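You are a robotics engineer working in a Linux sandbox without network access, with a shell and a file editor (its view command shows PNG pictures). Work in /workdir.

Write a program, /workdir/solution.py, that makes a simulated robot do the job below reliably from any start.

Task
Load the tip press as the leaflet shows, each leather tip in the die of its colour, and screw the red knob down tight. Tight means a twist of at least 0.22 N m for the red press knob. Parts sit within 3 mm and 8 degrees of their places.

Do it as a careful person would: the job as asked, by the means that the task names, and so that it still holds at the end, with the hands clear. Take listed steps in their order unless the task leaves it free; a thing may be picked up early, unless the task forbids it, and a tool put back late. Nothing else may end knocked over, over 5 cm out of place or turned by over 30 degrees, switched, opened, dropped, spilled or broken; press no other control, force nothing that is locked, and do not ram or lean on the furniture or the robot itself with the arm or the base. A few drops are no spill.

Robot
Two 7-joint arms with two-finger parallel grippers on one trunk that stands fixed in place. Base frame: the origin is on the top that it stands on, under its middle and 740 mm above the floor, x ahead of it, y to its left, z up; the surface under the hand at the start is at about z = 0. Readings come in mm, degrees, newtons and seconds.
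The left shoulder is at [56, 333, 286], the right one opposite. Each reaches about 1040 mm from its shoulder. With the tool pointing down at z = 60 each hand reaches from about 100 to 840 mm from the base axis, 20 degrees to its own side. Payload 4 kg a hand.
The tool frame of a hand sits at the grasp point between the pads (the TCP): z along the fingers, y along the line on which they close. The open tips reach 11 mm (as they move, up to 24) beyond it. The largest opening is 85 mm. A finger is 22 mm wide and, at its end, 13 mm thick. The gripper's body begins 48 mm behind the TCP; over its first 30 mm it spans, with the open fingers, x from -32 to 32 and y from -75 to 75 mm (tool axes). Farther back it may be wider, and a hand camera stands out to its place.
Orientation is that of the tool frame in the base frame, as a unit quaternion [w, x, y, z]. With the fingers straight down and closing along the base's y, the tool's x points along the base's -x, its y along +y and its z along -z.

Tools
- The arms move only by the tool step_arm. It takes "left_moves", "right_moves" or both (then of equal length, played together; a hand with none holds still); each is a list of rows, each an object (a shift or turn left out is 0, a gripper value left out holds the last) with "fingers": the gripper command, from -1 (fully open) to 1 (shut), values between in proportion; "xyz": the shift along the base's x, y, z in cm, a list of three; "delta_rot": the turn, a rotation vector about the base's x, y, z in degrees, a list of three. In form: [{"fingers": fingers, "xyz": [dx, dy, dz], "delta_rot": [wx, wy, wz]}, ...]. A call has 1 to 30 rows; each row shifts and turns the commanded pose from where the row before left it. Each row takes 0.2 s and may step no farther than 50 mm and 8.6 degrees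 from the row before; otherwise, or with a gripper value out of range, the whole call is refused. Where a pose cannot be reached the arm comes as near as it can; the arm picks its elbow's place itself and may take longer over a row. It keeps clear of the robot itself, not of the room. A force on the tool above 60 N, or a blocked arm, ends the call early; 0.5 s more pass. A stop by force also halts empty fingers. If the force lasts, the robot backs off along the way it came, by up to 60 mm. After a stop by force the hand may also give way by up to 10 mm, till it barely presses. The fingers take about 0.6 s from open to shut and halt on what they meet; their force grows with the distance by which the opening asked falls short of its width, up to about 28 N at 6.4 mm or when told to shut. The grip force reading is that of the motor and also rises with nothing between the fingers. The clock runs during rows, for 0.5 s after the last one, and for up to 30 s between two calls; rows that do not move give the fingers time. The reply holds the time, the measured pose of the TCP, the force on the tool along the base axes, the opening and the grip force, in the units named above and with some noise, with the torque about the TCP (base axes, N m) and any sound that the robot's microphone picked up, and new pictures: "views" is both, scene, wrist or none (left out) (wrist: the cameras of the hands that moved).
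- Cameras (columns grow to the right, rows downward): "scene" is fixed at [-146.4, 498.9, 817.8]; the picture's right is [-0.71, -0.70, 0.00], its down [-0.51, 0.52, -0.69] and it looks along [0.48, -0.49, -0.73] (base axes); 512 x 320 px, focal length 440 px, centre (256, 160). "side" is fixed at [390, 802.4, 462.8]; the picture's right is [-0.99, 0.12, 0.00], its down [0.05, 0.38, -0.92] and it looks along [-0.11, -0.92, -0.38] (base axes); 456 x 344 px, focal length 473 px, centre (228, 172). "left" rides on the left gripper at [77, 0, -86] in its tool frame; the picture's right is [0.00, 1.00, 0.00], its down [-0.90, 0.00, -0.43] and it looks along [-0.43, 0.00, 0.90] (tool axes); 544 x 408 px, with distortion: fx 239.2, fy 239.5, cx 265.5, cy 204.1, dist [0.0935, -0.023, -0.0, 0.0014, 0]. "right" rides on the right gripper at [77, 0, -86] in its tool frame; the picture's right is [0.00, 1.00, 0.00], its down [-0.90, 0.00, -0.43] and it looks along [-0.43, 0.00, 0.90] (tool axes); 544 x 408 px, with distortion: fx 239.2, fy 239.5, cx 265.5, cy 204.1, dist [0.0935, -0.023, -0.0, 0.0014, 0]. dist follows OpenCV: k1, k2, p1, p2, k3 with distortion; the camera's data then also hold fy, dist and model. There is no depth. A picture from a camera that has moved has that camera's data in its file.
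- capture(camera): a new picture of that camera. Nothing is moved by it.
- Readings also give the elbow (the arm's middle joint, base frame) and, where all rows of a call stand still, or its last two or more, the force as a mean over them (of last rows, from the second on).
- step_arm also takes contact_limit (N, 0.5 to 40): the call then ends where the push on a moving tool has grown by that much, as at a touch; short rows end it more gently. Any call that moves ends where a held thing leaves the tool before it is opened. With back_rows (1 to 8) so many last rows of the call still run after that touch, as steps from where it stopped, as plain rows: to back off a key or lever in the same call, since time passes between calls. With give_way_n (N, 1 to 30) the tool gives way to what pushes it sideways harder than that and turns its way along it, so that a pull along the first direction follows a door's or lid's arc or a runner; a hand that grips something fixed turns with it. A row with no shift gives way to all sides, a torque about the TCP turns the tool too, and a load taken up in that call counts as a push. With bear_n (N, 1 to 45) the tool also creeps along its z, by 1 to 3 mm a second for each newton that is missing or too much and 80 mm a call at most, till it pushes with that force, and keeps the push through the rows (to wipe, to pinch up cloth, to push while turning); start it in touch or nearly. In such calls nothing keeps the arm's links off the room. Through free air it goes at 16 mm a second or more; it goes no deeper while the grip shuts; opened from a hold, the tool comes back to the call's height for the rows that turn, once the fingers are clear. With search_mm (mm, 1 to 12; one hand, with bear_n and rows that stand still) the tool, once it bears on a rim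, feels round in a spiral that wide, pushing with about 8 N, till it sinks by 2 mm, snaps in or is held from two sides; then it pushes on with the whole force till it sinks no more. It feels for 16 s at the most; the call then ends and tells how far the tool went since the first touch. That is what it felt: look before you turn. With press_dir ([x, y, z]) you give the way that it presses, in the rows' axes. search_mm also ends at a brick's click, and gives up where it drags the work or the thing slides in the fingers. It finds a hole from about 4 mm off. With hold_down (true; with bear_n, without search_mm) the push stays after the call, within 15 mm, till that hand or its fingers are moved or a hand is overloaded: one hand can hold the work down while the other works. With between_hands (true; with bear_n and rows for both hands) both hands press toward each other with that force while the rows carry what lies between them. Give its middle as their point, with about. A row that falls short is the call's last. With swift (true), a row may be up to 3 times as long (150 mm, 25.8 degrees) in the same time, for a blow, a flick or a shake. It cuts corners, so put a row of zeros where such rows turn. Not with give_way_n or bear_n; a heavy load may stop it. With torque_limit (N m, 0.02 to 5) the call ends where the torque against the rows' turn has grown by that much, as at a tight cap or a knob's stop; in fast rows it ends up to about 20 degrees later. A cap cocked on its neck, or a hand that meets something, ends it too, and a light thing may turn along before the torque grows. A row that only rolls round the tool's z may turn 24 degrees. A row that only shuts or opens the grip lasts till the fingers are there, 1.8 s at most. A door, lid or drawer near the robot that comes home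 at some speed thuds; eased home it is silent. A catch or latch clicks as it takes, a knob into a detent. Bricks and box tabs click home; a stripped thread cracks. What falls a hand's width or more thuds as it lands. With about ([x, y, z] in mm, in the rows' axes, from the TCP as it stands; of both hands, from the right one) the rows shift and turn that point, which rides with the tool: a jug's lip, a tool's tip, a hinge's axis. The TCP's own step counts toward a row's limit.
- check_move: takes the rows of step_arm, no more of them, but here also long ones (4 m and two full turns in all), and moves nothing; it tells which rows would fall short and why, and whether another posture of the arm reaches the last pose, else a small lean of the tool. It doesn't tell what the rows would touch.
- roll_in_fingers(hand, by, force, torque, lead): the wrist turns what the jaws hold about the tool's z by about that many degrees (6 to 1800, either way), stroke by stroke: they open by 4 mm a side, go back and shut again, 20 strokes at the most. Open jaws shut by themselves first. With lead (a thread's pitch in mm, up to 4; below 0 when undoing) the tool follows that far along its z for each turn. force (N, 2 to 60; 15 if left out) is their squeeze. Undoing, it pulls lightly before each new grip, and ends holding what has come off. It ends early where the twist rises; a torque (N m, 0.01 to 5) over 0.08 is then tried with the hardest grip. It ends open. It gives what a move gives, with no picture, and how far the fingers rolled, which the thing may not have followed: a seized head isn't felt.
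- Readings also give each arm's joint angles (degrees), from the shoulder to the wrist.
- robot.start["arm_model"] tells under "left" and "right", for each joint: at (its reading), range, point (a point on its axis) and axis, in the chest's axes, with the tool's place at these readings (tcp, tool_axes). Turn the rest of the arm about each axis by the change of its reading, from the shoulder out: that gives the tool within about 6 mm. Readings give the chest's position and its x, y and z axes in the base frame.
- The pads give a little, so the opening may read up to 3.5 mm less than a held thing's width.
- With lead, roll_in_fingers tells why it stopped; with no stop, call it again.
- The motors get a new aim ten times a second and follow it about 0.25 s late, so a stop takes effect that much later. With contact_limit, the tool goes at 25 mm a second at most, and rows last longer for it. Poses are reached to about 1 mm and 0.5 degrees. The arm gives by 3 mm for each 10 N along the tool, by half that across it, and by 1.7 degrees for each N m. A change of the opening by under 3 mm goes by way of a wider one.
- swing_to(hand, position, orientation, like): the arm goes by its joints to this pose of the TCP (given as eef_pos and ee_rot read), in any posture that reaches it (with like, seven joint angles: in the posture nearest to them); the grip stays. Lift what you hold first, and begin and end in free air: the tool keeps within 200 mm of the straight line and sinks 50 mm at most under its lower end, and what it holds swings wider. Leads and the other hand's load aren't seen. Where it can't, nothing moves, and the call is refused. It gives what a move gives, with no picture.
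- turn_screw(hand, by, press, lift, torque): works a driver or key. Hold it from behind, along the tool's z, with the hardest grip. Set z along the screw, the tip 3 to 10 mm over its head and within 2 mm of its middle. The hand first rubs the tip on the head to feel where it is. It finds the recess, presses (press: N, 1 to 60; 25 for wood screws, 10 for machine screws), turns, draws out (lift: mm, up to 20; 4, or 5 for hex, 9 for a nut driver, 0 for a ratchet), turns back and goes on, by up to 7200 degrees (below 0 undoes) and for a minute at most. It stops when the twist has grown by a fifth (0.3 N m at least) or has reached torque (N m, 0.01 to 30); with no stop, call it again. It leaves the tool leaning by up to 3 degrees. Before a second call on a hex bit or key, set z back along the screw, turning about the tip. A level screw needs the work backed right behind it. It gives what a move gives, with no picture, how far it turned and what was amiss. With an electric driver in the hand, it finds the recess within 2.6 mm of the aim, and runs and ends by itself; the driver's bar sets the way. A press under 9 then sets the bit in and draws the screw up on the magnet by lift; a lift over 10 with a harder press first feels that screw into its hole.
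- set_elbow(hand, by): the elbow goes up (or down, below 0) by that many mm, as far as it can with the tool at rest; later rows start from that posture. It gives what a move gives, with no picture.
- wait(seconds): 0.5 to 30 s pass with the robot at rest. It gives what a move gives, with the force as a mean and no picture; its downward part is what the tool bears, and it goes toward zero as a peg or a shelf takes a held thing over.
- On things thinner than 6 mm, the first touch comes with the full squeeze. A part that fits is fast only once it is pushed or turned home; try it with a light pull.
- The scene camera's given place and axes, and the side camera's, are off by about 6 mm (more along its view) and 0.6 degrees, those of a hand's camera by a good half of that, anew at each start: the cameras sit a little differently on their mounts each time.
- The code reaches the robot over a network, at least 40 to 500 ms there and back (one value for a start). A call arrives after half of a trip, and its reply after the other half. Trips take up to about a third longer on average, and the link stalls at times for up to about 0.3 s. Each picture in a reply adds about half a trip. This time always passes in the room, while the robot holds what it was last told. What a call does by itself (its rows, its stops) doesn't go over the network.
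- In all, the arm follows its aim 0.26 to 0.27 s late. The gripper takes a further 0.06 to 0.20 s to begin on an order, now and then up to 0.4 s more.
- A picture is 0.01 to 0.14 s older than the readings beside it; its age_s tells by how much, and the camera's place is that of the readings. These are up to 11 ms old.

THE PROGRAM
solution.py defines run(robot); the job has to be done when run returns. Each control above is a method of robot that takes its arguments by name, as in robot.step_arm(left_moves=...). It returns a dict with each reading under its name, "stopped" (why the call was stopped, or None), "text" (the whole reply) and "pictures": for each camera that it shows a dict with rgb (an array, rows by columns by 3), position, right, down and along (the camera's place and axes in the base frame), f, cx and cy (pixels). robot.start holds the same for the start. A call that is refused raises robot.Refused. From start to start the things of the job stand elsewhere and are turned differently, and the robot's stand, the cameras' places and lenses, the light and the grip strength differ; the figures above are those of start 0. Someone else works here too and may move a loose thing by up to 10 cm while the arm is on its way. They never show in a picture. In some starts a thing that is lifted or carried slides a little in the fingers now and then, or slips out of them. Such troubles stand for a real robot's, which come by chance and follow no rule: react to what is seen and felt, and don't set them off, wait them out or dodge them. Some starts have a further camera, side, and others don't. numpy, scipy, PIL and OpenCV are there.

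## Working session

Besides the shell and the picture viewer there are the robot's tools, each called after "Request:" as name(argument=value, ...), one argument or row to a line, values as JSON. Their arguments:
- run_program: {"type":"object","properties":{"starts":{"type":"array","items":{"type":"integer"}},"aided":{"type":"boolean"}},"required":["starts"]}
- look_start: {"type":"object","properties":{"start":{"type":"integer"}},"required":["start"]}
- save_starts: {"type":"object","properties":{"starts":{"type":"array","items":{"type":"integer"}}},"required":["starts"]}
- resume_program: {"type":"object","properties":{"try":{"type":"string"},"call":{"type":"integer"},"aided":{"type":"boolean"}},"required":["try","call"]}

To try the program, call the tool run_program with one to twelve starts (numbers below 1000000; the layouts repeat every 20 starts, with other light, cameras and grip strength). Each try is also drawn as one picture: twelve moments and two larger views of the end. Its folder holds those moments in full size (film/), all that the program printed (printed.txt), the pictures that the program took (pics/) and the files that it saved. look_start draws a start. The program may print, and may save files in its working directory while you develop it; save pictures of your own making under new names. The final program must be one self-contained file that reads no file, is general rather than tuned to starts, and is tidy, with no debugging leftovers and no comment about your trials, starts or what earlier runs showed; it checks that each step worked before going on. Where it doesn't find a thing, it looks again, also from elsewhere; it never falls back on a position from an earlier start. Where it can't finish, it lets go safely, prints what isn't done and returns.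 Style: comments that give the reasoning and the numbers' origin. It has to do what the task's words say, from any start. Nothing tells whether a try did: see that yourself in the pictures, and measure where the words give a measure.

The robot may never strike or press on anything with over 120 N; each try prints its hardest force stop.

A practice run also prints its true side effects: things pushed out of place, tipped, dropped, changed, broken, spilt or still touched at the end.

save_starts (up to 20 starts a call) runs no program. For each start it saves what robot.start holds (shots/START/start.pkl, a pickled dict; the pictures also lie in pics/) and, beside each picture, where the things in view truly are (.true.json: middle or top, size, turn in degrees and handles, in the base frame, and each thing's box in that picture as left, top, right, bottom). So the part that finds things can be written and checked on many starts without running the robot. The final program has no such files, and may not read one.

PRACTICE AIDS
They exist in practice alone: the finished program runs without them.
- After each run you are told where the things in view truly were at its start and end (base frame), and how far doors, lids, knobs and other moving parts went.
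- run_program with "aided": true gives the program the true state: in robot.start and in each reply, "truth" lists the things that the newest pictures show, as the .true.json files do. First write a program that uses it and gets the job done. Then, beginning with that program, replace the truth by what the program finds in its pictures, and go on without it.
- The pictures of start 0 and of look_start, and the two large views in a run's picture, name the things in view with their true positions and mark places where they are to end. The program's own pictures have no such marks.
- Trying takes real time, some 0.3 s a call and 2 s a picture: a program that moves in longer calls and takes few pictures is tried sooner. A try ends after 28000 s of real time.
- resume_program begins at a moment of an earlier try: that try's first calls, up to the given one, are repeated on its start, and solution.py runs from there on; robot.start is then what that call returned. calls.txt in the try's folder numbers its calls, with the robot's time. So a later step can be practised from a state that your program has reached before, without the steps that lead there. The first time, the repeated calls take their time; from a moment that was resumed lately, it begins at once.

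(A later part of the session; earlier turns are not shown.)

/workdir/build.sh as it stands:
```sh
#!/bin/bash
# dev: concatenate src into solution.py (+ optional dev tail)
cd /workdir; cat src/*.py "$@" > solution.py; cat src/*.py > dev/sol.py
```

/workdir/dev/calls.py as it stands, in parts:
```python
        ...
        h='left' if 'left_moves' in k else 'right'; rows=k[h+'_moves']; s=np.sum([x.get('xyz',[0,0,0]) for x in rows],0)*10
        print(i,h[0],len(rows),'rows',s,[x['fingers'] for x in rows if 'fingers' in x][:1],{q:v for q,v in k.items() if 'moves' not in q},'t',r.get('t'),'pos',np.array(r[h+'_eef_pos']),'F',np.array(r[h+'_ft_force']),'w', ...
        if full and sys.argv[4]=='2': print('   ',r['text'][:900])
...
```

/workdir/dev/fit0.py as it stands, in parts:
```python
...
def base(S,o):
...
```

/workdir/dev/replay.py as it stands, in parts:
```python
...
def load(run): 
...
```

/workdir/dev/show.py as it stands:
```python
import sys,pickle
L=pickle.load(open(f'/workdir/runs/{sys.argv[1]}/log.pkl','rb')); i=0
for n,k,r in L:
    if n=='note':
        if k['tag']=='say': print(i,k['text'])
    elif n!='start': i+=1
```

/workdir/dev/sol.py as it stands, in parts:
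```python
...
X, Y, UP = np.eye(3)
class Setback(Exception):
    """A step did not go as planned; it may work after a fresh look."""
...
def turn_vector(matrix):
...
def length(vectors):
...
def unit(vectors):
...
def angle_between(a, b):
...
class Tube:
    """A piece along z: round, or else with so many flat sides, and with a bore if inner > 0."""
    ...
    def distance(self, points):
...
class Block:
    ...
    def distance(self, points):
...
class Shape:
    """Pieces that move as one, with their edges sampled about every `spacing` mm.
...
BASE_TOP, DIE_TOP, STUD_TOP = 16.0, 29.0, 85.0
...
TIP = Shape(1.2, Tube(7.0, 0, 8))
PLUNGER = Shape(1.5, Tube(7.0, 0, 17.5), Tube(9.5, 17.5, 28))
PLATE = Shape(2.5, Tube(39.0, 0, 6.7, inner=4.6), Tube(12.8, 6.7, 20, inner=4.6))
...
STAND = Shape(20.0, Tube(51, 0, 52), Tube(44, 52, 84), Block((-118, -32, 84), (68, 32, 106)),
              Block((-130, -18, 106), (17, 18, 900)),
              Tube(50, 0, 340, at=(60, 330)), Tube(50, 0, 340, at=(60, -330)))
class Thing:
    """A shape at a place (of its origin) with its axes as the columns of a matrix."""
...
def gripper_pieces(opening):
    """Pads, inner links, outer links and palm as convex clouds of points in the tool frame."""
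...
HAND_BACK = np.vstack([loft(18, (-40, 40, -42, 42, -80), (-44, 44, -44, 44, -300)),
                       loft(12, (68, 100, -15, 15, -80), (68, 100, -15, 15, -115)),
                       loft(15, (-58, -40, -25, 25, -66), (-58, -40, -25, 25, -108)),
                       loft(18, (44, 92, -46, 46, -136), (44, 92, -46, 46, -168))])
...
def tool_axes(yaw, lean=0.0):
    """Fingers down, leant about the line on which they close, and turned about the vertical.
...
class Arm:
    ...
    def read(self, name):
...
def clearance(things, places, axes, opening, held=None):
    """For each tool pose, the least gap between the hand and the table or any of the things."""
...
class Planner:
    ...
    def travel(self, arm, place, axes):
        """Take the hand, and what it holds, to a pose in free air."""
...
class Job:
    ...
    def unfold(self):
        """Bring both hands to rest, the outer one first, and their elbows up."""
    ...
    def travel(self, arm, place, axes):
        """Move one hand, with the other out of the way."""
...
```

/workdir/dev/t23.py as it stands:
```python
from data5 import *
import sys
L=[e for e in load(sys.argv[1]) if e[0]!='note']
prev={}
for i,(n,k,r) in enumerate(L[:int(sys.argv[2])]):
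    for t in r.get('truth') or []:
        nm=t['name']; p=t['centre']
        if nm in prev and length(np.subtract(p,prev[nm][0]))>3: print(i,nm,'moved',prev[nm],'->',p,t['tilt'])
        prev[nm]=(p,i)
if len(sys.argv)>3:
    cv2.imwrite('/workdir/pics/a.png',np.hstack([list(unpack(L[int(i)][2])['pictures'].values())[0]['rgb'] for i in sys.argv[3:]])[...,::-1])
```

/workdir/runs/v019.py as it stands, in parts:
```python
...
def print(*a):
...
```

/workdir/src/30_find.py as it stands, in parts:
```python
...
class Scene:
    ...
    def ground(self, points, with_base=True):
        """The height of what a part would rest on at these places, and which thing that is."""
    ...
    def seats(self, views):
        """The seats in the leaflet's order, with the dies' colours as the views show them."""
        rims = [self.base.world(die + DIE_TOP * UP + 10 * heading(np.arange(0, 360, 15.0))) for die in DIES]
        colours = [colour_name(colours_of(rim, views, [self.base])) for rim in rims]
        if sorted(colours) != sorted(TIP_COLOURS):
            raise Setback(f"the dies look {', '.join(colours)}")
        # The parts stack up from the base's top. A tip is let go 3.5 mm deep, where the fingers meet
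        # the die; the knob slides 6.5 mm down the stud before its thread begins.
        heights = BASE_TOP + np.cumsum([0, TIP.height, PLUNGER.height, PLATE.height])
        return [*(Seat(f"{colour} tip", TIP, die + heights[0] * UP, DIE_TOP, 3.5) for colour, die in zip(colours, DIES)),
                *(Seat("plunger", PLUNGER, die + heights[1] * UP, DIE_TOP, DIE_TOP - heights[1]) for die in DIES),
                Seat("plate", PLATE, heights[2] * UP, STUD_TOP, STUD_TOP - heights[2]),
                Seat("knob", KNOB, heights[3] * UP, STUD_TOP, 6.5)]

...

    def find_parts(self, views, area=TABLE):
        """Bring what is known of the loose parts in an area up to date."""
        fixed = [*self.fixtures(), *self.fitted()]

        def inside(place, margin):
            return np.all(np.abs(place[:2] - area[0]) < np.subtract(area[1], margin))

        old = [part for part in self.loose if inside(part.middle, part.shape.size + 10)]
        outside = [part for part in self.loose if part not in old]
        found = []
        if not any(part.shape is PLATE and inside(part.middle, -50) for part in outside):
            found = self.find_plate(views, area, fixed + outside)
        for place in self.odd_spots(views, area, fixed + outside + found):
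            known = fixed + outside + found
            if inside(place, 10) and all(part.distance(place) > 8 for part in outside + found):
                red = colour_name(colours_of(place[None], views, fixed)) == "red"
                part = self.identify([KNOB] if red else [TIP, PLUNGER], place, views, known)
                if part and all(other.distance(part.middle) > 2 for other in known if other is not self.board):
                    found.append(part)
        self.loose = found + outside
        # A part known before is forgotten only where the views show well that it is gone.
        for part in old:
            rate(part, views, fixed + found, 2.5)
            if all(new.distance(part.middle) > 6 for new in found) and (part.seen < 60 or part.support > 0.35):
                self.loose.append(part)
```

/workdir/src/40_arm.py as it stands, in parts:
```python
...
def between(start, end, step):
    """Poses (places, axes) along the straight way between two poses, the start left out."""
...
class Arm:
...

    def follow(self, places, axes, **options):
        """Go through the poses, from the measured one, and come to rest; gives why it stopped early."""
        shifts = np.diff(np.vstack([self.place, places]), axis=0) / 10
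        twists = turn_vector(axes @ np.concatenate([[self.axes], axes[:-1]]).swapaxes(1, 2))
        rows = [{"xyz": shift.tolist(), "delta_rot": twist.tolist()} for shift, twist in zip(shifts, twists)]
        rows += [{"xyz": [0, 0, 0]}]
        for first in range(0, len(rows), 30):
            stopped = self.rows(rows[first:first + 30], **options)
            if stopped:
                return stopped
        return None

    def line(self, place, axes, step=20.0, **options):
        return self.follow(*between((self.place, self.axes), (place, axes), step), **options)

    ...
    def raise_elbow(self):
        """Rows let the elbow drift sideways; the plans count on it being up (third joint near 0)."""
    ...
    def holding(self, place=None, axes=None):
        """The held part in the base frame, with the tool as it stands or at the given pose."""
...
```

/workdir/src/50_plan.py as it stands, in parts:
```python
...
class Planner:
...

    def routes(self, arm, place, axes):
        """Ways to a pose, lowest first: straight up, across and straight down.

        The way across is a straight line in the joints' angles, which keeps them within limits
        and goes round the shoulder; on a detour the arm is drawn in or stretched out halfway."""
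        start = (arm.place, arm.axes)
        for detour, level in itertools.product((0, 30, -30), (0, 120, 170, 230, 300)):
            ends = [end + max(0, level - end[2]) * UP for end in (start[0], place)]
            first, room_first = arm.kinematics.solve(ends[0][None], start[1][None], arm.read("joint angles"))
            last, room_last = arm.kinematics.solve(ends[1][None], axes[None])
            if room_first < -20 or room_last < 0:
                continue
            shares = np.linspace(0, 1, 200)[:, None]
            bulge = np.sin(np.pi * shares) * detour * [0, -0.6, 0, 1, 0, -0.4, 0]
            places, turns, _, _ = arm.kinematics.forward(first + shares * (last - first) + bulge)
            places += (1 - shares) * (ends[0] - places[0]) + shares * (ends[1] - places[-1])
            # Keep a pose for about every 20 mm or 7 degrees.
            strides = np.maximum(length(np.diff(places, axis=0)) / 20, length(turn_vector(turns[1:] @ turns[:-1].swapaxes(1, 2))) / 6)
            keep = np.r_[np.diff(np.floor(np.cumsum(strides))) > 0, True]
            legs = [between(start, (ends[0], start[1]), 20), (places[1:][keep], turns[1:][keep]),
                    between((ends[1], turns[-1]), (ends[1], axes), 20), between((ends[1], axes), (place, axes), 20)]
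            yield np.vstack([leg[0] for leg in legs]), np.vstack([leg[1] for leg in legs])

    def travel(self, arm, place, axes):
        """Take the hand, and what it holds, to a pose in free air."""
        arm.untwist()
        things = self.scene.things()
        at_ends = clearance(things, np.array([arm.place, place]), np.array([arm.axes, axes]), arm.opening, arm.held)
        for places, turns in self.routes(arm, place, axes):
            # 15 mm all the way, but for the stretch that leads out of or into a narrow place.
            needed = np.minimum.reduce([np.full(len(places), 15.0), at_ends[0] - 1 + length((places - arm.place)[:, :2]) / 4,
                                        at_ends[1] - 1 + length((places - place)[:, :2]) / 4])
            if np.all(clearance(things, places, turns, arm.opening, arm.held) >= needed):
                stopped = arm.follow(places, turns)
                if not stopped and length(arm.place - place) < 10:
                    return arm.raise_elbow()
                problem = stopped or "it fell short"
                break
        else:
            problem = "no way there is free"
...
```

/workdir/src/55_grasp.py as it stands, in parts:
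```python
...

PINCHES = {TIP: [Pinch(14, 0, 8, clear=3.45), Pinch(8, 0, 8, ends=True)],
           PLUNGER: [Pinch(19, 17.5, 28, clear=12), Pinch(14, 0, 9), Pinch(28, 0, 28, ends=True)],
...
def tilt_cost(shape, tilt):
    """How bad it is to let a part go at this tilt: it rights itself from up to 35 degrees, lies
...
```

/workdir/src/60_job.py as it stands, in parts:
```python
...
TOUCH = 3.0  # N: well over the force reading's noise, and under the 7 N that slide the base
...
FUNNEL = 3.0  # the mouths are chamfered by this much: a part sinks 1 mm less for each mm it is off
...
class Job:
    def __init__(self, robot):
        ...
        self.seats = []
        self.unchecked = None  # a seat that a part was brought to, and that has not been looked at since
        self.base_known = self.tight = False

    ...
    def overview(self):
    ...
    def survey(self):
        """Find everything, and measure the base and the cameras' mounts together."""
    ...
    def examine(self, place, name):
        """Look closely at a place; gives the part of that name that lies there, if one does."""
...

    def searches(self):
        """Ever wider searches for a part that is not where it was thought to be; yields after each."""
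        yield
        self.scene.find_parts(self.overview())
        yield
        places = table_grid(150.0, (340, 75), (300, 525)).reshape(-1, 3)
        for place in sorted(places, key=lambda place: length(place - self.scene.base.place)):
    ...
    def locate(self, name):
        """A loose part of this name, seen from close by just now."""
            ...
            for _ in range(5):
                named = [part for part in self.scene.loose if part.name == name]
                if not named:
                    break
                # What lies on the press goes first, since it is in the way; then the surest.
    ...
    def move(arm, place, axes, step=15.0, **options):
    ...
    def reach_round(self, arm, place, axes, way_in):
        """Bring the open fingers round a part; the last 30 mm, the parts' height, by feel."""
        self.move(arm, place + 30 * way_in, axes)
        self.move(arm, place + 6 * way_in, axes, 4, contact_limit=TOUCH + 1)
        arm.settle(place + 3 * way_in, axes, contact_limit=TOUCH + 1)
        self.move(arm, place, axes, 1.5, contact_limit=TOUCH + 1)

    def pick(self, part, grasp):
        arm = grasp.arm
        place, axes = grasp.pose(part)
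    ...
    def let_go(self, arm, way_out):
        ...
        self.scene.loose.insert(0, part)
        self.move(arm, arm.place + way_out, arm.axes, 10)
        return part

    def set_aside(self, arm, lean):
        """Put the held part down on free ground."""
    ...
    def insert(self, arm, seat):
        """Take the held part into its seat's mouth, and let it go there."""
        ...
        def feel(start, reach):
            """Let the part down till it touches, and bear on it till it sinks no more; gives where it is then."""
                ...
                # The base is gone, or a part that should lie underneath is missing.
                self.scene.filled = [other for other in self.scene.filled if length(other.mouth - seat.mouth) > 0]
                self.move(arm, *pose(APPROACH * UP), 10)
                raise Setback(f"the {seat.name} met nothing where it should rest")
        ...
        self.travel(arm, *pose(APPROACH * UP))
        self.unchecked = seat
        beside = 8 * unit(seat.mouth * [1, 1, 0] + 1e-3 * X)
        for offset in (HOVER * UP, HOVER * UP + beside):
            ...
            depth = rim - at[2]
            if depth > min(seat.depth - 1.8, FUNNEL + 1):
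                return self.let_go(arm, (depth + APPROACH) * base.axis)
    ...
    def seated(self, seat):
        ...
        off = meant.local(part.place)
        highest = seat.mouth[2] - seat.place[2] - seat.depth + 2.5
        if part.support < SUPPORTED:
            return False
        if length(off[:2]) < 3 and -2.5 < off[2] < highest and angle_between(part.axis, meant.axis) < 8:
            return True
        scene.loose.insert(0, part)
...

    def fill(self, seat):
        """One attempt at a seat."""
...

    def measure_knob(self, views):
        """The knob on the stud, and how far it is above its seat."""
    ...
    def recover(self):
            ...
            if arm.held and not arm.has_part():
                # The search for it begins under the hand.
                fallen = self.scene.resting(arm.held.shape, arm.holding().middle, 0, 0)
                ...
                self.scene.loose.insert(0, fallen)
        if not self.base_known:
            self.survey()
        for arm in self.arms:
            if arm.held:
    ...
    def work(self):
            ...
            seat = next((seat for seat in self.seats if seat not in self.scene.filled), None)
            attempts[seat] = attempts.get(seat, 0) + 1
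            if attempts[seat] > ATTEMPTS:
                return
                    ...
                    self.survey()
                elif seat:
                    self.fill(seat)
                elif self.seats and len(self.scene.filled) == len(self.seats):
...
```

```bash
cd /workdir; python3 dev/show.py 020_start11 | grep -v "base shift" | cut -c1-140 | head -42; python3 dev/show.py 020_start2 | grep -B12 -A3 "not in its seat" | cut -c1-130
```

```text
52 survey base [293.9  88.9  50.5] 0.71 ['plate', 'blue tip', 'knob', 'plunger', 'plunger', 'black tip', 'plunger', 'brown tip', 'plunger']
58 located brown tip [432.2 159.4   3.9] tilt 0 0.63
71 picked left held [ 0.3  0.  26. ] lam 0 w 13.7 sup 0.76
71 !! Setback: the brown tip cannot be seated as it is held.
74   held shift [-0.  -0.4  0. ] turn [-0.  0. -0.] 0.54
79 set aside brown tip [ 360.7 -219.5    3.8] lean 0 tilt 0
86 located brown tip [ 362.1 -217.7    3.9] tilt 0 0.7
97 picked right held [ 0.8  0.  28.5] lam 0 w 14.2 sup 0.72
99   held shift [-0.7  0.1  0. ] turn [-0.  0. -0.] 0.73
101   held shift [-0.2 -0.2  0. ] turn [-0.  0. -0.] 0.68
108   feel (tool xy) [8.8 0.  2.1] F [-1.1 -0.8  3.8] 
115   feel (tool xy) [-0.2 -0.3 -1.6] F [-0.6 -0.7  3.3] 
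117 !! Setback: the right hand was stopped: stopped in row 3 (right hand): the held thing left the tool; the commanded pose is now the measu
124 seated brown tip True t 308.0
128 located blue tip [168.8 256.6   4. ] tilt 0 0.8
143 picked right held [-0.6  0.  27.2] lam 0 w 14.0 sup 0.85
144 !! Setback: the right hand did not get to [274.  66. 109.]: it fell short.
147   held shift [-0.4 -0.2  0. ] turn [-0.  0. -0.] 0.63
149 !! Setback: the right hand did not get to [ 360. -219.   72.]: it fell short.
152   held shift [ 0. -0.  0.] turn [-0. -0. -0.] 0.69
158 set aside blue tip [ 361.  -219.9    4.1] lean 0 tilt 0
163 located blue tip [ 361.9 -220.2    3.9] tilt 0 0.8
175 picked right held [ 0.9  0.  27.9] lam 0 w 13.9 sup 0.82
176 !! Setback: the right hand did not get to [274.  65. 110.]: stopped in row 18 (right hand): the held thing left the tool; the commanded 
183 located blue tip [281.8  59.9  28. ] tilt 0 0.47
183 !! Setback: no hand can grip the blue tip at [282.  60.  28.].
189 located blue tip [281.8  59.9  28. ] tilt 0 0.49
189 !! Setback: no hand can grip the blue tip at [282.  60.  28.].
194 located blue tip [281.8  59.9  28. ] tilt 0 0.55
194 !! Setback: no hand can grip the blue tip at [282.  60.  28.].
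199 located blue tip [281.8  59.9  28. ] tilt 0 0.55
199 !! Setback: no hand can grip the blue tip at [282.  60.  28.].
204 located blue tip [281.8  59.9  28. ] tilt 0 0.56
204 !! Setback: no hand can grip the blue tip at [282.  60.  28.].
209 located blue tip [281.8  59.9  28. ] tilt 0 0.57
209 !! Setback: no hand can grip the blue tip at [282.  60.  28.].
214 located blue tip [281.8  59.9  28. ] tilt 0 0.58
214 !! Setback: no hand can grip the blue tip at [282.  60.  28.].
218 !! Not done: blue tip, black tip, plunger, plunger, plunger, plate, knob still to be put in, and the knob is not tight.
192   base shift [ 0.6 -0.  -0.1] -0.19 0.71
192 seated black tip True t 432.2
197 located plunger [320.  163.5  13.9] tilt 0 0.67
209 picked left held [-0.   0.  41.2] lam 0 w 19.0 sup 0.77
213   held shift [ 0.  -0.7  0. ] turn [ 0.1 -0.3  0. ] 0.62
213   base shift [ 0.3  0.2 -0. ] 0.23 0.77
215   held shift [-0.   0.4  0. ] turn [ 0.  -0.2  0. ] 0.65
215   base shift [0. 0. 0.] -0.18 0.71
222   feel (tool xy) [7.7 1.6 2.3] F [-0.   0.8  3. ] 
228   feel (tool xy) [ 0.8 -0.8 -3.6] F [-0.2  0.7  3.4] 
235   base shift [ 0.1  0.3 -0.1] -0.01 0.76
235 seated plunger False t 508.2
235 !! Setback: the plunger is not in its seat.
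240 located plunger [249.4 -68.3  45.9] tilt 4 0.8
250 picked left held [-0.2  0.  40.8] lam 0 w 19.0 sup 0.82
252   held shift [-0.5  0.4  0. ] turn [-0.1 -0.2 -0. ] 0.66
```

```bash
cd /workdir && python3 - <<'EOF'
s=open('dev/calls.py').read()
s=s.replace("'w',r[h+'_gripper_width'],","'w',r[h+'_gripper_width'],'J',np.round(r[h+'_joint angles']).astype(int),").replace("{q:v for q,v in k.items() if 'moves' not in q}","{q[:4]:v for q,v in k.items() if 'moves' not in q and q!='press_dir'} or ''").replace("[x['fingers'] for x in rows if 'fingers' in x][:1]","*[round(42.5*(1-x['fingers']),1) for x in rows if 'fingers' in x][:1]").replace("(r.get('stopped') or '')[:200 if full else 40]","(r.get('stopped') or '')[(0 if full else 30):200 if full else 60]")
open('dev/calls.py','w').write(s)
EOF
python3 dev/calls.py 020_start11 62 71 | cut -c1-200; python3 dev/calls.py 020_start11 115 118| cut -c1-200; python3 dev/calls.py 020_start11 143 151| cut -c1-200; python3 dev/calls.py 020_start11 144 144 2 | grep -v "^left\|^chest" | cut -c1-400 | tail -5; cd dev; python3 t23.py 020_start11 180 | grep "blue" | tail -3
```

```text
62 capture {'camera': 'left'} None 
63 l 2 rows [ -1.1   1.3 -14.2]  t 178.1 pos [431.8 160.6  56.7] F [ 0.3 -1.   0.3] w 28.7 J [ 15  36 -13 112  14  34 143] 
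64 l 7 rows [  0.1  -0.1 -23.4] {'cont': 4.0} t 180.2 pos [431.2 161.7  34.6] F [-0.3  0.2 -0.1] w 28.7 J [ 15  38 -12 114  15  29 142] 
65 l 2 rows [ 0.7 -1.2 -4.3] {'cont': 4.0} t 181.4 pos [432.2 160.2  29.6] F [ 0.1 -0.8 -0.2] w 28.7 J [ 17  39 -11 114  15  29 141] 
66 l 2 rows [-0.3  0.3  0.7] {'cont': 4.0} t 182.5 pos [431.8 160.5  30.9] F [-0.4 -0.5  0.4] w 28.7 J [ 16  39 -12 113  15  29 142] 
67 l 2 rows [ 0.1  0.  -0.6] {'cont': 4.0} t 183.7 pos [431.9 160.5  31. ] F [0.3 0.  0.8] w 28.7 J [ 16  39 -12 113  15  29 142] 
68 l 2 rows [-0.   0.  -0.7] {'cont': 4.0} t 184.8 pos [431.9 160.5  31. ] F [0.4 0.3 0.5] w 28.7 J [ 16  39 -12 113  15  29 142] 
69 l 4 rows [-0.   0.  -3.7] {'cont': 4.0} t 186.4 pos [432.2 160.7  25.4] F [ 1.  -0.4  0.7] w 28.7 J [ 16  40 -11 113  15  29 141] 
70 l 1 rows [0 0 0] 0.0  t 187.7 pos [432.2 160.7  25.5] F [-0.7  0.6 -0.1] w 13.7 J [ 16  40 -11 113  15  29 141] 
71 l 6 rows [-0.3 -0.2 46.8]  t 189.7 pos [431.3 161.1  73.1] F [ 0.8 -0.2  0.5] w 13.7 J [ 15  34 -13 112  12  36 144] 
115 r 6 rows [0 0 0] {'bear': 4.0} t 282.7 pos [285.2 116.6  63.2] F [ 0.7 -0.3  4.3] w 14.2 J [60 42 -6 93  6 45 40] 
116 r 1 rows [0 0 0] 22.2  t 284.0 pos [285.6 115.5  61.3] F [ 1.2 -1.2  0.3] w 24.1 J [60 42 -6 94  6 44 40] 
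117 r 6 rows [-0.1  0.2 48.6]  t 285.2 pos [284.5 116.1  71.5] F [0.7 0.8 1.8] w 22.4 J [60 42 -6 93  6 46 40]  the held thing left the tool;
118 r 5 rows [ 0.  0. 30.] {'cont': 15} t 287.4 pos [285.1 116.4 100.8] F [ 0.3  0.1 -0.9] w 22.4 J [59 39 -7 92  6 50 40] 
143 r 6 rows [ 0.3  0.8 45.6]  t 357.6 pos [168.4 257.1  71.1] F [ 0.4 -0.1  0.3] w 14.0 J [ 69  54 -22  70  21  60 117] 
144 r 22 rows [ 104.3 -191.1   37.4]  t 359.0 pos [167.9 257.3 123. ] F [-0.3 -0.1  0.5] w 14.0 J [ 69  50 -22  67  19  66 118] 
145 r 4 rows [ 0.  0. 30.] {'cont': 15} t 359.9 pos [167.8 257.2 124.1] F [-0.1  0.1 -0.1] w 14.0 J [ 69  50 -22  67  19  66 118] 
146 r 1 rows [0 0 0] 0.0  t 360.9 pos [167.8 257.2 123.9] F [1.3 0.2 0.1] w 14.0 J [ 69  50 -22  67  19  66 118] 
147 capture {'camera': 'right'} None 
148 r 30 rows [ 198.4 -458.8   46.9]  t 362.6 pos [167.8 257.2 123.9] F [ 0.5 -0.8 -0.5] w 14.0 J [ 69  50 -22  67  19  66 118] 
149 r 8 rows [ -6.7 -17.6 -99.1]  t 365.0 pos [158.9 242.5  25.9] F [-0.4  0.1  2.3] w 14.0 J [ 70  55 -20  76  21  52 110] 
150 r 5 rows [ 0.  0. 30.] {'cont': 15} t 367.1 pos [159.5 239.6  54.2] F [-0.2  0.3  0.6] w 14.0 J [ 69  53 -21  76  21  55 110] 
151 r 1 rows [0 0 0] 0.0  t 368.1 pos [159.5 239.5  53.8] F [-0.5 -0.2  0.6] w 14.0 J [ 69  53 -21  76  21  55 110] 
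right_grip_force: 34.1
right_joint angles: [69.2, 50.2, -22.3, 66.9, 19.1, 66.2, 118.5]
right_elbow: [178.1, -31.7, 558.2]
right hand out of reach, approached as far as the arm can: row 3 (row 3: the arm would meet the other arm; short by 11.0 mm and 0.0 degrees)
right joints allow a turn about the tool's z of: [0.0, -70.0]
156 blue leather tip moved ([358.0, -220.0, 12.0], 155) -> [361.0, -221.0, 5.0] 1
175 blue leather tip moved ([361.0, -221.0, 4.0], 174) -> [362.0, -220.0, 50.0] 0
176 blue leather tip moved ([362.0, -220.0, 50.0], 175) -> [322.0, -9.0, 13.0] 0
```

```bash
cd /workdir/dev && cat > t26.py <<'EOF'
import sys,pickle,numpy as np
np.set_printoptions(precision=2,suppress=True,linewidth=200)
E=[];D=[]
for run in sys.argv[1:]:
    L=[e for e in pickle.load(open(f'/workdir/runs/{run}/log.pkl','rb')) if e[0]!='note']
    aim={h:np.array(L[0][2][h+'_eef_pos'],float) for h in('left','right')}; age={h:0 for h in aim}; prev={h:aim[h] for h in aim}; seq=[]
    for n,k,r in L[1:]:
        if n=='capture' or 'refused' in r: continue
        h=k.get('hand') or ('left' if 'left_moves' in k else 'right'); p=np.array(r[h+'_eef_pos'])
        if n!='step_arm' or r['stopped'] or 'bear_n' in k or 'out of reach' in r['text']:
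            aim[h]=np.array(k['position']) if n=='swing_to' else p; age[h]=0 if n!='swing_to' else 1000
        else:
            s=np.sum([x.get('xyz',[0,0,0]) for x in k[h+'_moves']],0)*10; aim[h]=aim[h]+s; age[h]+=1
            E.append([age[h],np.linalg.norm(s),*(p-aim[h]),*(p-prev[h]-s)])
        prev[h]=p
E=np.array(E)
for a,b in((1,3),(3,10),(10,30),(30,999),(1001,1010),(1010,1100)):
    m=(E[:,0]>=a)&(E[:,0]<b); print('age',a,m.sum(),'meas-aim mean',E[m,2:5].mean(0),'sd',E[m,2:5].std(0))
for a,b in((.01,1),(1,2),(2,5),(5,20),(20,60),(60,999)):
    m=(E[:,1]>=a)&(E[:,1]<b); print('len',a,m.sum(),'meas-aim sd',E[m,2:5].std(0),'step err sd',E[m,5:].std(0))
EOF
python3 t26.py 020_start2 020_start6 020_start10 019_start3 019_start1
cd /workdir; cat > solution.py <<'EOF'
def run(robot):
    r=robot.check_move(right_moves=[{'xyz':[-5,10,-5]}]*5)
    print({k:v for k,v in r.items() if k not in('text',)}); print(r['text'])
    r=robot.check_move(right_moves=[{'xyz':[-1,0,0]}]*2)
    print(r)
EOF
```

```text
age 1 343 meas-aim mean [-0.04  0.02 -0.66] sd [0.63 0.63 1.01]
age 3 618 meas-aim mean [-0.04 -0.04 -0.85] sd [0.72 0.77 0.99]
age 10 419 meas-aim mean [ 0.01 -0.06 -0.92] sd [0.77 0.71 1.02]
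age 30 1 meas-aim mean [ 1.01 -1.15 -2.95] sd [0. 0. 0.]
age 1001 148 meas-aim mean [-0.13  0.09 -0.03] sd [0.58 0.62 0.57]
age 1010 83 meas-aim mean [-0.11  0.17 -0.01] sd [0.52 0.6  0.63]
len 0.01 237 meas-aim sd [0.7  0.61 0.92] step err sd [0.43 0.46 0.46]
len 1 70 meas-aim sd [0.74 0.59 0.87] step err sd [0.43 0.46 0.5 ]
len 2 174 meas-aim sd [0.61 0.62 0.98] step err sd [0.4  0.44 0.92]
len 5 189 meas-aim sd [0.7  0.62 0.97] step err sd [0.53 0.54 0.55]
len 20 383 meas-aim sd [0.66 0.81 0.99] step err sd [0.66 0.71 0.8 ]
len 60 342 meas-aim sd [0.83 0.81 1.03] step err sd [0.87 0.86 0.89]
```

Request:
run_program(
  starts=[11],
  aided=true,
)

```text
start 11: the program ran to its end; ended at 0 s after 2 calls; force stops 0; side effects: none; picture: runs/021_start11/film.png
truly, at the start (base frame, mm): tip press base middle [294.0, 89.0, 52.0], turned 18.0 degrees; blue leather tip middle [169.0, 257.0, 4.0], turned 119.0 degrees; brass plunger middle [77.0, 100.0, 14.0], turned -47.0 degrees; brown leather tip middle [433.0, 161.0, 4.0], turned 81.0 degrees; brass plunger middle [159.0, -31.0, 14.0], turned -18.0 degrees; black leather tip middle [329.0, 200.0, 13.0], turned -16.0 degrees; brass plunger middle [452.0, 35.0, 14.0], turned -31.0 degrees; pressure plate middle [271.0, -130.0, 19.0], turned 75.0 degrees; red press knob middle [153.0, 138.0, 11.0], turned 66.0 degrees; tip press leaflet middle [569.0, 76.0, 133.0], turned -96.0 degrees; tip press board middle [318.0, 40.0, 5.0], turned -90.0 degrees
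truly, at the end (base frame, mm): tip press base middle [294.0, 89.0, 52.0], turned 18.0 degrees; blue leather tip middle [169.0, 257.0, 4.0], turned 119.0 degrees; brass plunger middle [77.0, 100.0, 14.0], turned -47.0 degrees; brown leather tip middle [433.0, 161.0, 4.0], turned 81.0 degrees; brass plunger middle [159.0, -31.0, 14.0], turned -18.0 degrees; black leather tip middle [329.0, 200.0, 13.0], turned -16.0 degrees; brass plunger middle [452.0, 35.0, 14.0], turned -31.0 degrees; pressure plate middle [271.0, -130.0, 19.0], turned 75.0 degrees; red press knob middle [153.0, 138.0, 11.0], turned 66.0 degrees; tip press leaflet middle [569.0, 76.0, 133.0], turned -96.0 degrees; tip press board middle [318.0, 40.0, 5.0], turned -90.0 degrees
52.0, 35.0, 14.0], 'size': [19.0, 19.0, 28.0], 'yaw': -31.0, 'tilt': 180, 'foot_top_z': [0.0, 28.0]}, {'name': 'pressure plate', 'centre': [271.0, -130.0, 19.0], 'size': [78.0, 78.0, 20.0], 'yaw': 75.0, 'tilt': 0, 'foot_top_z': [9.0, 29.0]}, {'name': 'red press knob', 'centre': [153.0, 138.0, 11.0], 'size': [39.0, 39.0, 21.0], 'yaw': 66.0, 'tilt': 0, 'foot_top_z': [0.0, 21.0]}, {'name': 'tip press leaflet', 'centre': [569.0, 76.0, 133.0], 'size': [420.0, 193.0, 265.0], 'yaw': -96.0, 'tilt': 0, 'foot_top_z': [0.0, 265.0]}, {'name': 'tip press board', 'centre': [318.0, 40.0, 5.0], 'size': [400.0, 190.0, 9.0], 'yaw': -90.0, 'tilt': 0, 'foot_top_z': [0.0, 9.0]}], 'pictures': {}}
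right hand would fall short: row 4, 5 (row 4: the arm would meet the other arm; short by 112.0 mm and 0.0 degrees; no clear posture reaches the last pose from here)
{'stopped': None, 'text': 'every row is in reach', 'every row is in reach': '', 'truth': [{'name': 'tip press base', 'centre': [294.0, 89.0, 52.0], 'size': [140.0, 104.0, 85.0], 'yaw': 18.0, 'tilt': 0, 'foot_top_z': [9.0, 94.0]}, {'name': 'blue leather tip', 'centre': [169.0, 257.0, 4.0], 'size': [14.0, 14.0, 8.0], 'yaw': 119.0, 'tilt': 0, 'foot_top_z': [0.0, 8.0]}, {'name': 'brass plunger', 'centre': [77.0, 100.0, 14.0], 'size': [19.0, 19.0, 28.0], 'yaw': -47.0, 'tilt': 0, 'foot_top_z': [0.0, 28.0]}, {'name': 'brown leather tip', 'centre': [433.0, 161.0, 4.0], 'size': [14.0, 14.0, 8.0], 'yaw': 81.0, 'tilt': 180, 'foot_top_z': [0.0, 8.0]}, {'name': 'brass plunger', 'centre': [159.0, -31.0, 14.0], 'size': [19.0, 19.0, 28.0], 'yaw': -18.0, 'tilt': 0, 'foot_top_z': [0.0, 28.0]}, {'name': 'black leather tip', 'centre': [329.0, 200.0, 13.0], 'size': [14.0, 14.0, 8.0], 'yaw': -16.0, 'tilt': 0, 'foot_top_z': [9.0, 17.0]}, {'name': 'brass plunger', 'centre': [452.0, 35.0, 14.0], 'size': [19.0, 19.0, 28.0], 'yaw': -31.0, 'tilt': 180, 'foot_top_z': [0.0, 28.0]}, {'name': 'pressure plate', 'centre': [271.0, -130.0, 19.0], 'size': [78.0, 78.0, 20.0], 'yaw': 75.0, 'tilt': 0, 'foot_top_z': [9.0, 29.0]}, {'name': 'red press knob', 'centre': [153.0, 138.0, 11.0], 'size': [39.0, 39.0, 21.0], 'yaw': 66.0, 'tilt': 0, 'foot_top_z': [0.0, 21.0]}, {'name': 'tip press leaflet', 'centre': [569.0, 76.0, 133.0], 'size': [420.0, 193.0, 265.0], 'yaw': -96.0, 'tilt': 0, 'foot_top_z': [0.0, 265.0]}, {'name': 'tip press board', 'centre': [318.0, 40.0, 5.0], 'size': [400.0, 190.0, 9.0], 'yaw': -90.0, 'tilt': 0, 'foot_top_z': [0.0, 9.0]}], 'pictures':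 {}}
```

```bash
cd /workdir && cat > dev/probe_tail.py <<'EOF'

import re, pickle
def run(robot):
    J = Job(robot); J.unfold(); arm = J.arms[1]; out = []
    for yaw in (-60, 0, 60, 120, 180, 240):
      for lean in (0, -25, 25):
        axes = tool_axes(float(yaw), float(lean)); p0 = np.array([340., 100, 250])
        try: J.planner.travel(arm, p0, axes)
        except Setback as e: continue
        for goal, frm in (((60, 330), (300, 200)), ((60, 330), (130, 110)), ((0, 0), (300, 100)), ((0, 0), (130, 220))):
            for z in (35, 80, 130, 200, 280):
                a = np.array([*frm, z], float); d = unit(np.array([*goal, z]) - a)
                pre = [np.array([frm[0], frm[1], 250.]) - arm.place, a - [frm[0], frm[1], 250.]]
                t = robot.check_move(right_moves=[{'xyz': (v / 10).tolist()} for v in pre + [d * 8] * 28])['text']
                m = re.search(r'\(row (\d+): ([^;]*);', t)
                if m: out.append((yaw, lean, goal, frm, z, int(m[1]), m[2], a + d * 8 * (int(m[1]) - 2), axes))
    pickle.dump((out, dict(J.arms[0].readings, pictures=None, truth=None)), open('probe.pkl', 'wb')); print(len(out))
EOF
./build.sh dev/probe_tail.py; for r in 019_start1 019_start3 020_start2 020_start6 020_start10; do python3 dev/show.py $r | grep "held shift" | python3 -c "
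import sys,re
print([l.split()[0]+':'+re.search(r'\[(.*?)\]',l)[1]+'/'+l.split()[-1] for l in sys.stdin if max(abs(float(x)) for x in re.search(r'\[(.*?)\]',l)[1].split())>1.1 or float(l.split()[-1])<0.45])"; done
```

```text
[]
['167:-0.   0.6  0. /0.42']
['170:0.8 0.9 0. /0.38', '172: 0.8 -0.8 -0. /0.39']
[]
[]
```

Request:
run_program(
  starts=[11],
  aided=true,
)

```text
start 11: the program ran to its end; ended at 152 s after 326 calls; force stops 0; side effects: none; picture: runs/022_start11/film.png
truly, at the start (base frame, mm): tip press base middle [294.0, 89.0, 52.0], turned 18.0 degrees; blue leather tip middle [169.0, 257.0, 4.0], turned 119.0 degrees; brass plunger middle [77.0, 100.0, 14.0], turned -47.0 degrees; brown leather tip middle [433.0, 161.0, 4.0], turned 81.0 degrees; brass plunger middle [159.0, -31.0, 14.0], turned -18.0 degrees; black leather tip middle [329.0, 200.0, 13.0], turned -16.0 degrees; brass plunger middle [452.0, 35.0, 14.0], turned -31.0 degrees; pressure plate middle [271.0, -130.0, 19.0], turned 75.0 degrees; red press knob middle [153.0, 138.0, 11.0], turned 66.0 degrees; tip press leaflet middle [569.0, 76.0, 133.0], turned -96.0 degrees; tip press board middle [318.0, 40.0, 5.0], turned -90.0 degrees
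truly, at the end (base frame, mm): tip press base middle [294.0, 89.0, 52.0], turned 18.0 degrees; blue leather tip middle [169.0, 257.0, 4.0], turned 119.0 degrees; brass plunger middle [77.0, 100.0, 14.0], turned -47.0 degrees; brown leather tip middle [433.0, 161.0, 4.0], turned 81.0 degrees; brass plunger middle [159.0, -31.0, 14.0], turned -18.0 degrees; black leather tip middle [329.0, 200.0, 13.0], turned -16.0 degrees; brass plunger middle [452.0, 35.0, 14.0], turned -31.0 degrees; pressure plate middle [271.0, -130.0, 19.0], turned 75.0 degrees; red press knob middle [153.0, 138.0, 11.0], turned 66.0 degrees; tip press board middle [318.0, 40.0, 5.0], turned -90.0 degrees; tip press leaflet middle [569.0, 76.0, 133.0], turned -96.0 degrees
236
```

```bash
cd /workdir/dev && cat > t27.py <<'EOF'
from viz import *
import collections
out,rd=pickle.load(open('/workdir/runs/022_start11/probe.pkl','rb'))
print(collections.Counter((o[6],o[2],o[5]<=3) for o in out))
col=Thing(Shape(20,Tube(50,0,340,at=(60,330))),[0,0,0]); tr=Thing(Shape(20,*STAND.pieces[:4]),[0,0,0])
import sol; sol.ROOMY=200
T=collections.defaultdict(list)
for yaw,lean,goal,frm,z,row,why,p,A in out:
    if row>3 and 'meet' in why:
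        g=clearance([col if 'other arm' in why else tr],p[None]+[0,0,0],A[None],85)
        pts=np.vstack([*gripper_pieces(85),HAND_BACK])@A.T+p; d=(col if 'other arm' in why else tr).distance(pts); i=d.argmin()
        T[why[-12:],goal,z].append(f"{d[i]:.0f}@{pts[i,2]:.0f}")
for k in sorted(T): print(k,' '.join(T[k]))
EOF
python3 t27.py | cut -c1-330
```

```text
Counter({('the arm would meet the other arm', (60, 330), False): 100, ("the arm would meet the robot's body", (0, 0), False): 50, ("the arm would meet the robot's body", (60, 330), False): 41, ('the arm would meet the other arm', (0, 0), True): 36, ('joint 6 at its end (1 is at the shoulder)', (60, 330), True): 5, ('joint 6 at i
('he other arm', (60, 330), 35) 11@288 3@288 1@101 -7@101 16@288 0@101 -2@288 27@133
('he other arm', (60, 330), 80) -14@216 1@193 -16@216 -7@193 -7@146 -7@146 3@318 -7@318 -8@146 -6@333 -2@216 10@185 -13@242
('he other arm', (60, 330), 130) -14@266 -7@210 12@243 -18@243 -6@245 -6@245 -16@266 -7@243 -8@245 -12@161 1@196 0@196 -10@214 -5@214 17@338 -8@322 -8@196 -6@158 -9@214 -16@322 4@266 16@249 -5@292
('he other arm', (60, 330), 200) -4@336 0@280 38@313 -10@313 -6@315 -6@315 -4@336 2@228 -2@313 4@254 -8@315 -5@231 1@266 8@266 -2@284 3@284 57@362 16@347 0@266 2@228 -9@284 -5@231 -2@332 4@254 12@228 -4@336 16@319 12@240 1@195
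('he other arm', (60, 330), 280) 7@343 2@334 -11@321 11@275 11@275 8@343 2@308 4@321 4@334 0@275 2@311 -6@334 -6@334 11@275 11@275 14@341 -6@334 2@308 0@275 2@311 -12@328 4@334 12@308 -0@334 3@342 12@320 1@275
("robot's body", (0, 0), 35) -12@64 -13@67 -14@66 -13@71 -16@171 -17@134 -8@92 -12@72 -10@63 -14@66 -13@71 -13@67 -9@63 -8@92 -15@296 -14@70 -17@296
("robot's body", (0, 0), 80) -11@95 -15@142 -18@348 -11@73 -13@69 -15@142 -11@95 -15@69 -11@73 -18@341 -18@310
("robot's body", (0, 0), 130) -18@196 -12@262 -15@292 -6@158 -18@196 -18@210 -7@125 -12@262 -18@246
("robot's body", (0, 0), 200) -18@236 -16@336 -17@305 -13@228 -18@236 -17@500 -12@332 -18@248
("robot's body", (0, 0), 280) -18@338 -17@580 -18@309 -18@310 -18@336
("robot's body", (60, 330), 35) 191@91 101@63 176@151 121@151 186@91 111@91 100@71 194@66 128@75 147@134 102@134 111@91 197@66 121@75 100@71 200@101 124@101 129@288 67@288
("robot's body", (60, 330), 80) 110@108 70@75 185@142 129@141 111@108 102@108 194@111 127@111 158@164 118@164 111@108 196@111 127@111 102@108 204@146 129@333
("robot's body", (60, 330), 130) 122@158 111@149 138@161 111@149 219@196 129@383
```

```bash
cd /workdir && python3 - <<'EOF'
def sub(path, *pairs):
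    s=open(path).read()
    for a,b in pairs:
        assert s.count(a)==1,(path,a[:60],s.count(a))
        s=s.replace(a,b)
    open(path,'w').write(s)
def cut(path,a,b):
    s=open(path).read(); return s[s.index(a):s.index(b)]
open('dev/ed.py','w').write('''def sub(path, *pairs):
    s=open(path).read()
    for a,b in pairs:
        assert s.count(a)==1,(path,a[:60],s.count(a))
        s=s.replace(a,b)
    open(path,'w').write(s)
def cut(path,a,b):
    s=open(path).read(); i=s.index(a); return s[i:s.index(b,i)]
''')
P='src/40_arm.py'
sub(P,(cut(P,"    def follow(self","    def line(self"),'''    def steps(self, places, axes):
        """The rows that lead from the measured pose through these poses."""
        shifts = np.diff(np.vstack([self.place, places]), axis=0) / 10
        twists = turn_vector(axes @ np.concatenate([[self.axes], axes[:-1]]).swapaxes(1, 2))
        return [{"xyz": shift.tolist(), "delta_rot": twist.tolist()} for shift, twist in zip(shifts, twists)]

    def can_follow(self, places, axes):
        """Ask the robot, which knows its joints and its other arm better, about 30 of the poses."""
        some = np.unique(np.linspace(0, len(places) - 1, 30).round().astype(int))
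        try:
            reply = self.robot.check_move(**{f"{self.side}_moves": self.steps(places[some], axes[some])})
        except self.robot.Refused:
            return False
        return "fall short" not in reply["text"]

    def follow(self, places, axes, **options):
        """Go through the poses and come to rest; gives why it stopped early, if it did."""
        rows = self.steps(places, axes) + [{"xyz": [0, 0, 0]}]
        for first in range(0, len(rows), 30):
            stopped = self.rows(rows[first:first + 30], **options)
            if stopped or length(self.place - places[:first + 30][-1]) > 8:
                return stopped or "it fell short"
        return None

'''))
P='src/50_plan.py'
sub(P,(cut(P,"    def routes(self","            first, room_first"),'''    def routes(self, arm, place, axes):
        """Ways to a pose, lowest first: straight up, across and straight down.

        The way across is a straight line in the joints' angles, which keeps them within limits
        and goes round the shoulder; on a detour the arm is drawn in or stretched out halfway.
        Out of a corner, the way may have to begin with a retreat toward the open table."""
        start = (arm.place, arm.axes)
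        outward = unit((arm.rest_pose[0] * [1, 0.25, 1] - arm.place) * [1, 1, 0])
        for retreat, detour, level in itertools.product((0, 60), (0, 30, -30), (0, 120, 170, 230, 300)):
            out = (arm.place + retreat * outward, arm.axes)
            ends = [end + max(0, level - end[2]) * UP for end in (out[0], place)]
'''),
("legs = [between(start, (ends[0], start[1]), 20), (places","legs = [between(start, out, 20), between(out, (ends[0], start[1]), 20), (places"),
("""            yield np.vstack([leg[0] for leg in legs]), np.vstack([leg[1] for leg in legs])
""","""            yield np.vstack([leg[0] for leg in legs]), np.vstack([leg[1] for leg in legs])
"""),
(cut(P,"            if np.all(clearance(things, places","        else:\n"),'''            if np.all(clearance(things, places, turns, arm.opening, arm.held) >= needed) and arm.can_follow(places, turns):
                problem = arm.follow(places, turns)
                if not problem:
                    return arm.raise_elbow()
                break
'''))
P='src/55_grasp.py'
sub(P,("clear=3.45","clear=4.45"))
P='src/30_find.py'
sub(P,("A tip is let go 3.5 mm deep","A tip is let go 4 mm deep"),("DIE_TOP, 3.5) for","DIE_TOP, 4.0) for"),
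("DIE_TOP, DIE_TOP - heights[1])","DIE_TOP, 6.0)"),
(cut(P,"        # The parts stack up","        heights ="),'''        # The parts stack up from the base's top. A tip goes 4 mm into its die before the fingers meet
        # the rim, a plunger 6 mm; the knob slides 6.5 mm down the stud before its thread begins.
'''),
(cut(P,"                if part and all(other.distance","        # A part known before"),'''                if part and self.has_room(part, known):
                    found.append(part)
        self.loose = found + outside
'''),
("    def find_parts(self","""    def has_room(self, part, things):
        return all(thing.distance(part.middle) > 2 for thing in things if thing is not self.board)

    def find_parts(self"""),
("(part.seen < 60 or part.support > 0.35):","self.has_room(part, fixed) and (part.seen < 60 or part.support > 0.35):"))
P='src/60_job.py'
sub(P,(cut(P,"        self.unchecked = None","        self.base_known ="),'''        self.unchecked = []  # seats that may have gained or lost their part since they were last looked at
        self.dropped_over = []  # places where a part has left the fingers
        self.out_of_reach = []  # places of parts for which there was no grasp
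'''),
(cut(P,"    def searches(self)","        self.scene.find_parts(self.overview())"),'''    def searches(self):
        """Ever wider searches for a part that is not where it was thought to be; yields after each."""
        while self.dropped_over:
            self.examine(self.dropped_over.pop(), None)
        yield
'''),
("""                named = [part for part in self.scene.loose if part.name == name]
""","""                named = [part for part in self.scene.loose
                         if part.name == name and all(length(part.middle - place) > 10 for place in self.out_of_reach)]
"""),
(cut(P,'        """Bring the open fingers round','    def pick(self'),'''        """Bring the open fingers round a part; the last 30 mm, the parts' height, by feel.

        Each stretch starts from the measured pose, which takes out what the joints' friction left."""
        self.move(arm, place + 30 * way_in, axes)
        for height, step in ((7, 4), (3, 2), (0, 1.5)):
            self.move(arm, place + height * way_in, axes, step, contact_limit=TOUCH + 1)

'''),
("""        self.move(arm, arm.place + way_out, arm.axes, 10)
        return part
""","""        place = arm.place + way_out
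        # The robot stops once if it notices only now that the part is gone.
        if arm.line(place, arm.axes, 10):
            self.move(arm, place, arm.axes, 10)
"""),
("        self.unchecked = seat\n","        self.unchecked.append(seat)\n"),
("""                self.scene.filled = [other for other in self.scene.filled if length(other.mouth - seat.mouth) > 0]
""","""                self.doubt(self.scene.filled)
"""),
("min(seat.depth - 1.8, FUNNEL + 1)","min(seat.depth - 2, FUNNEL + 1)"),
("""        if length(off[:2]) < 3 and -2.5 < off[2] < highest and angle_between(part.axis, meant.axis) < 8:
""","""        # The die or the stud sets its place exactly; the limits only allow for the fit's errors.
        if length(off[:2]) < 6 and -4 < off[2] < highest and angle_between(part.axis, meant.axis) < 14:
"""),
("seat.depth + 2.5","seat.depth + 4"),
(cut(P,"    def fill(self","    def measure_knob"),'''    def doubt(self, seats):
        """Have the seats looked at again, but for those that another part covers."""
        covered = {TIP: lambda seat, other: other.shape is PLUNGER and length(other.mouth - seat.mouth) < 1,
                   PLUNGER: lambda seat, other: other.shape is PLATE}
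        self.unchecked += [seat for seat in seats if seat not in self.unchecked
                           and not any(seat.shape in covered and covered[seat.shape](seat, other) for other in self.scene.filled)]

    def check(self, seat):
        filled = self.scene.filled
        if seat in filled:
            filled.remove(seat)
        seated = self.seated(seat)
        self.unchecked.remove(seat)
        if not seated:
            raise Setback(f"the {seat.name} is not in its seat")
        filled.append(seat)

    def fill(self, seat):
        """One attempt at a seat: take its part there or, if it lies badly, set it aside more upright."""
        part = self.locate(seat.name)
        grasp = tilt_cost(part.shape, angle_between(part.axis, UP)) < 3.5 and self.planner.grasp(self.arms, part, seat)
        if grasp:
            self.pick(part, grasp)
            return self.insert(grasp.arm, seat)
        grasp = self.planner.grasp(self.arms, part)
        if not grasp:
            self.out_of_reach.append(part.middle)
            raise Setback(f"no hand can grip the {part.name} at {np.round(part.middle)}")
        self.pick(part, grasp)
        self.set_aside(grasp.arm, grasp.lean)

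'''),
(cut(P,"                # The search for it begins","        if not self.base_known:\n            self.survey()\n        for"),'''                under = arm.holding().middle * [1, 1, 0]
                self.dropped_over.append(under + (self.scene.ground(under)[0] + 5) * UP)
                arm.held = None
                if self.scene.base.distance(under) < 60:  # it may have knocked others out
                    self.doubt([seat for seat in self.scene.filled if seat.shape is not TIP])
'''),
("""                elif seat:
""","""                elif self.unchecked:
                    self.check(self.unchecked[0])
                elif seat:
"""),
("""            attempts[seat] = attempts.get(seat, 0) + 1
""","""            attempts[seat] = attempts.get(seat, 0) + (upset or not self.unchecked)
"""))
EOF
grep -n "let_go" src/*.py; sed -n '/    def work/,/    def finish/p' src/60_job.py
```

```text
src/60_job.py:207:    def let_go(self, arm, way_out):
src/60_job.py:224:        self.let_go(arm, APPROACH * UP)
src/60_job.py:272:                return self.let_go(arm, (depth + APPROACH) * base.axis)
    def work(self):
        """Do the next open step till all are done, or till one has used up its attempts."""
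        self.unfold()
        attempts, upset = {}, False
        while not self.tight:
            seat = next((seat for seat in self.seats if seat not in self.scene.filled), None)
            attempts[seat] = attempts.get(seat, 0) + 1
            if attempts[seat] > ATTEMPTS:
                return
            try:
                if upset:
                    self.recover()
                    upset = False
                if not self.base_known:
                    self.survey()
                elif seat:
                    self.fill(seat)
                elif self.seats and len(self.scene.filled) == len(self.seats):
                    self.tight = self.tighten()
            except Setback as setback:
                print(f"Setback: {setback}.")
                upset = True

    def finish(self):Traceback (most recent call last):
  File "<stdin>", line 70, in <module>
  File "<stdin>", line 4, in sub
AssertionError: ('src/30_find.py', "        # The parts stack up from the base's top. A tip is l", 0)
```

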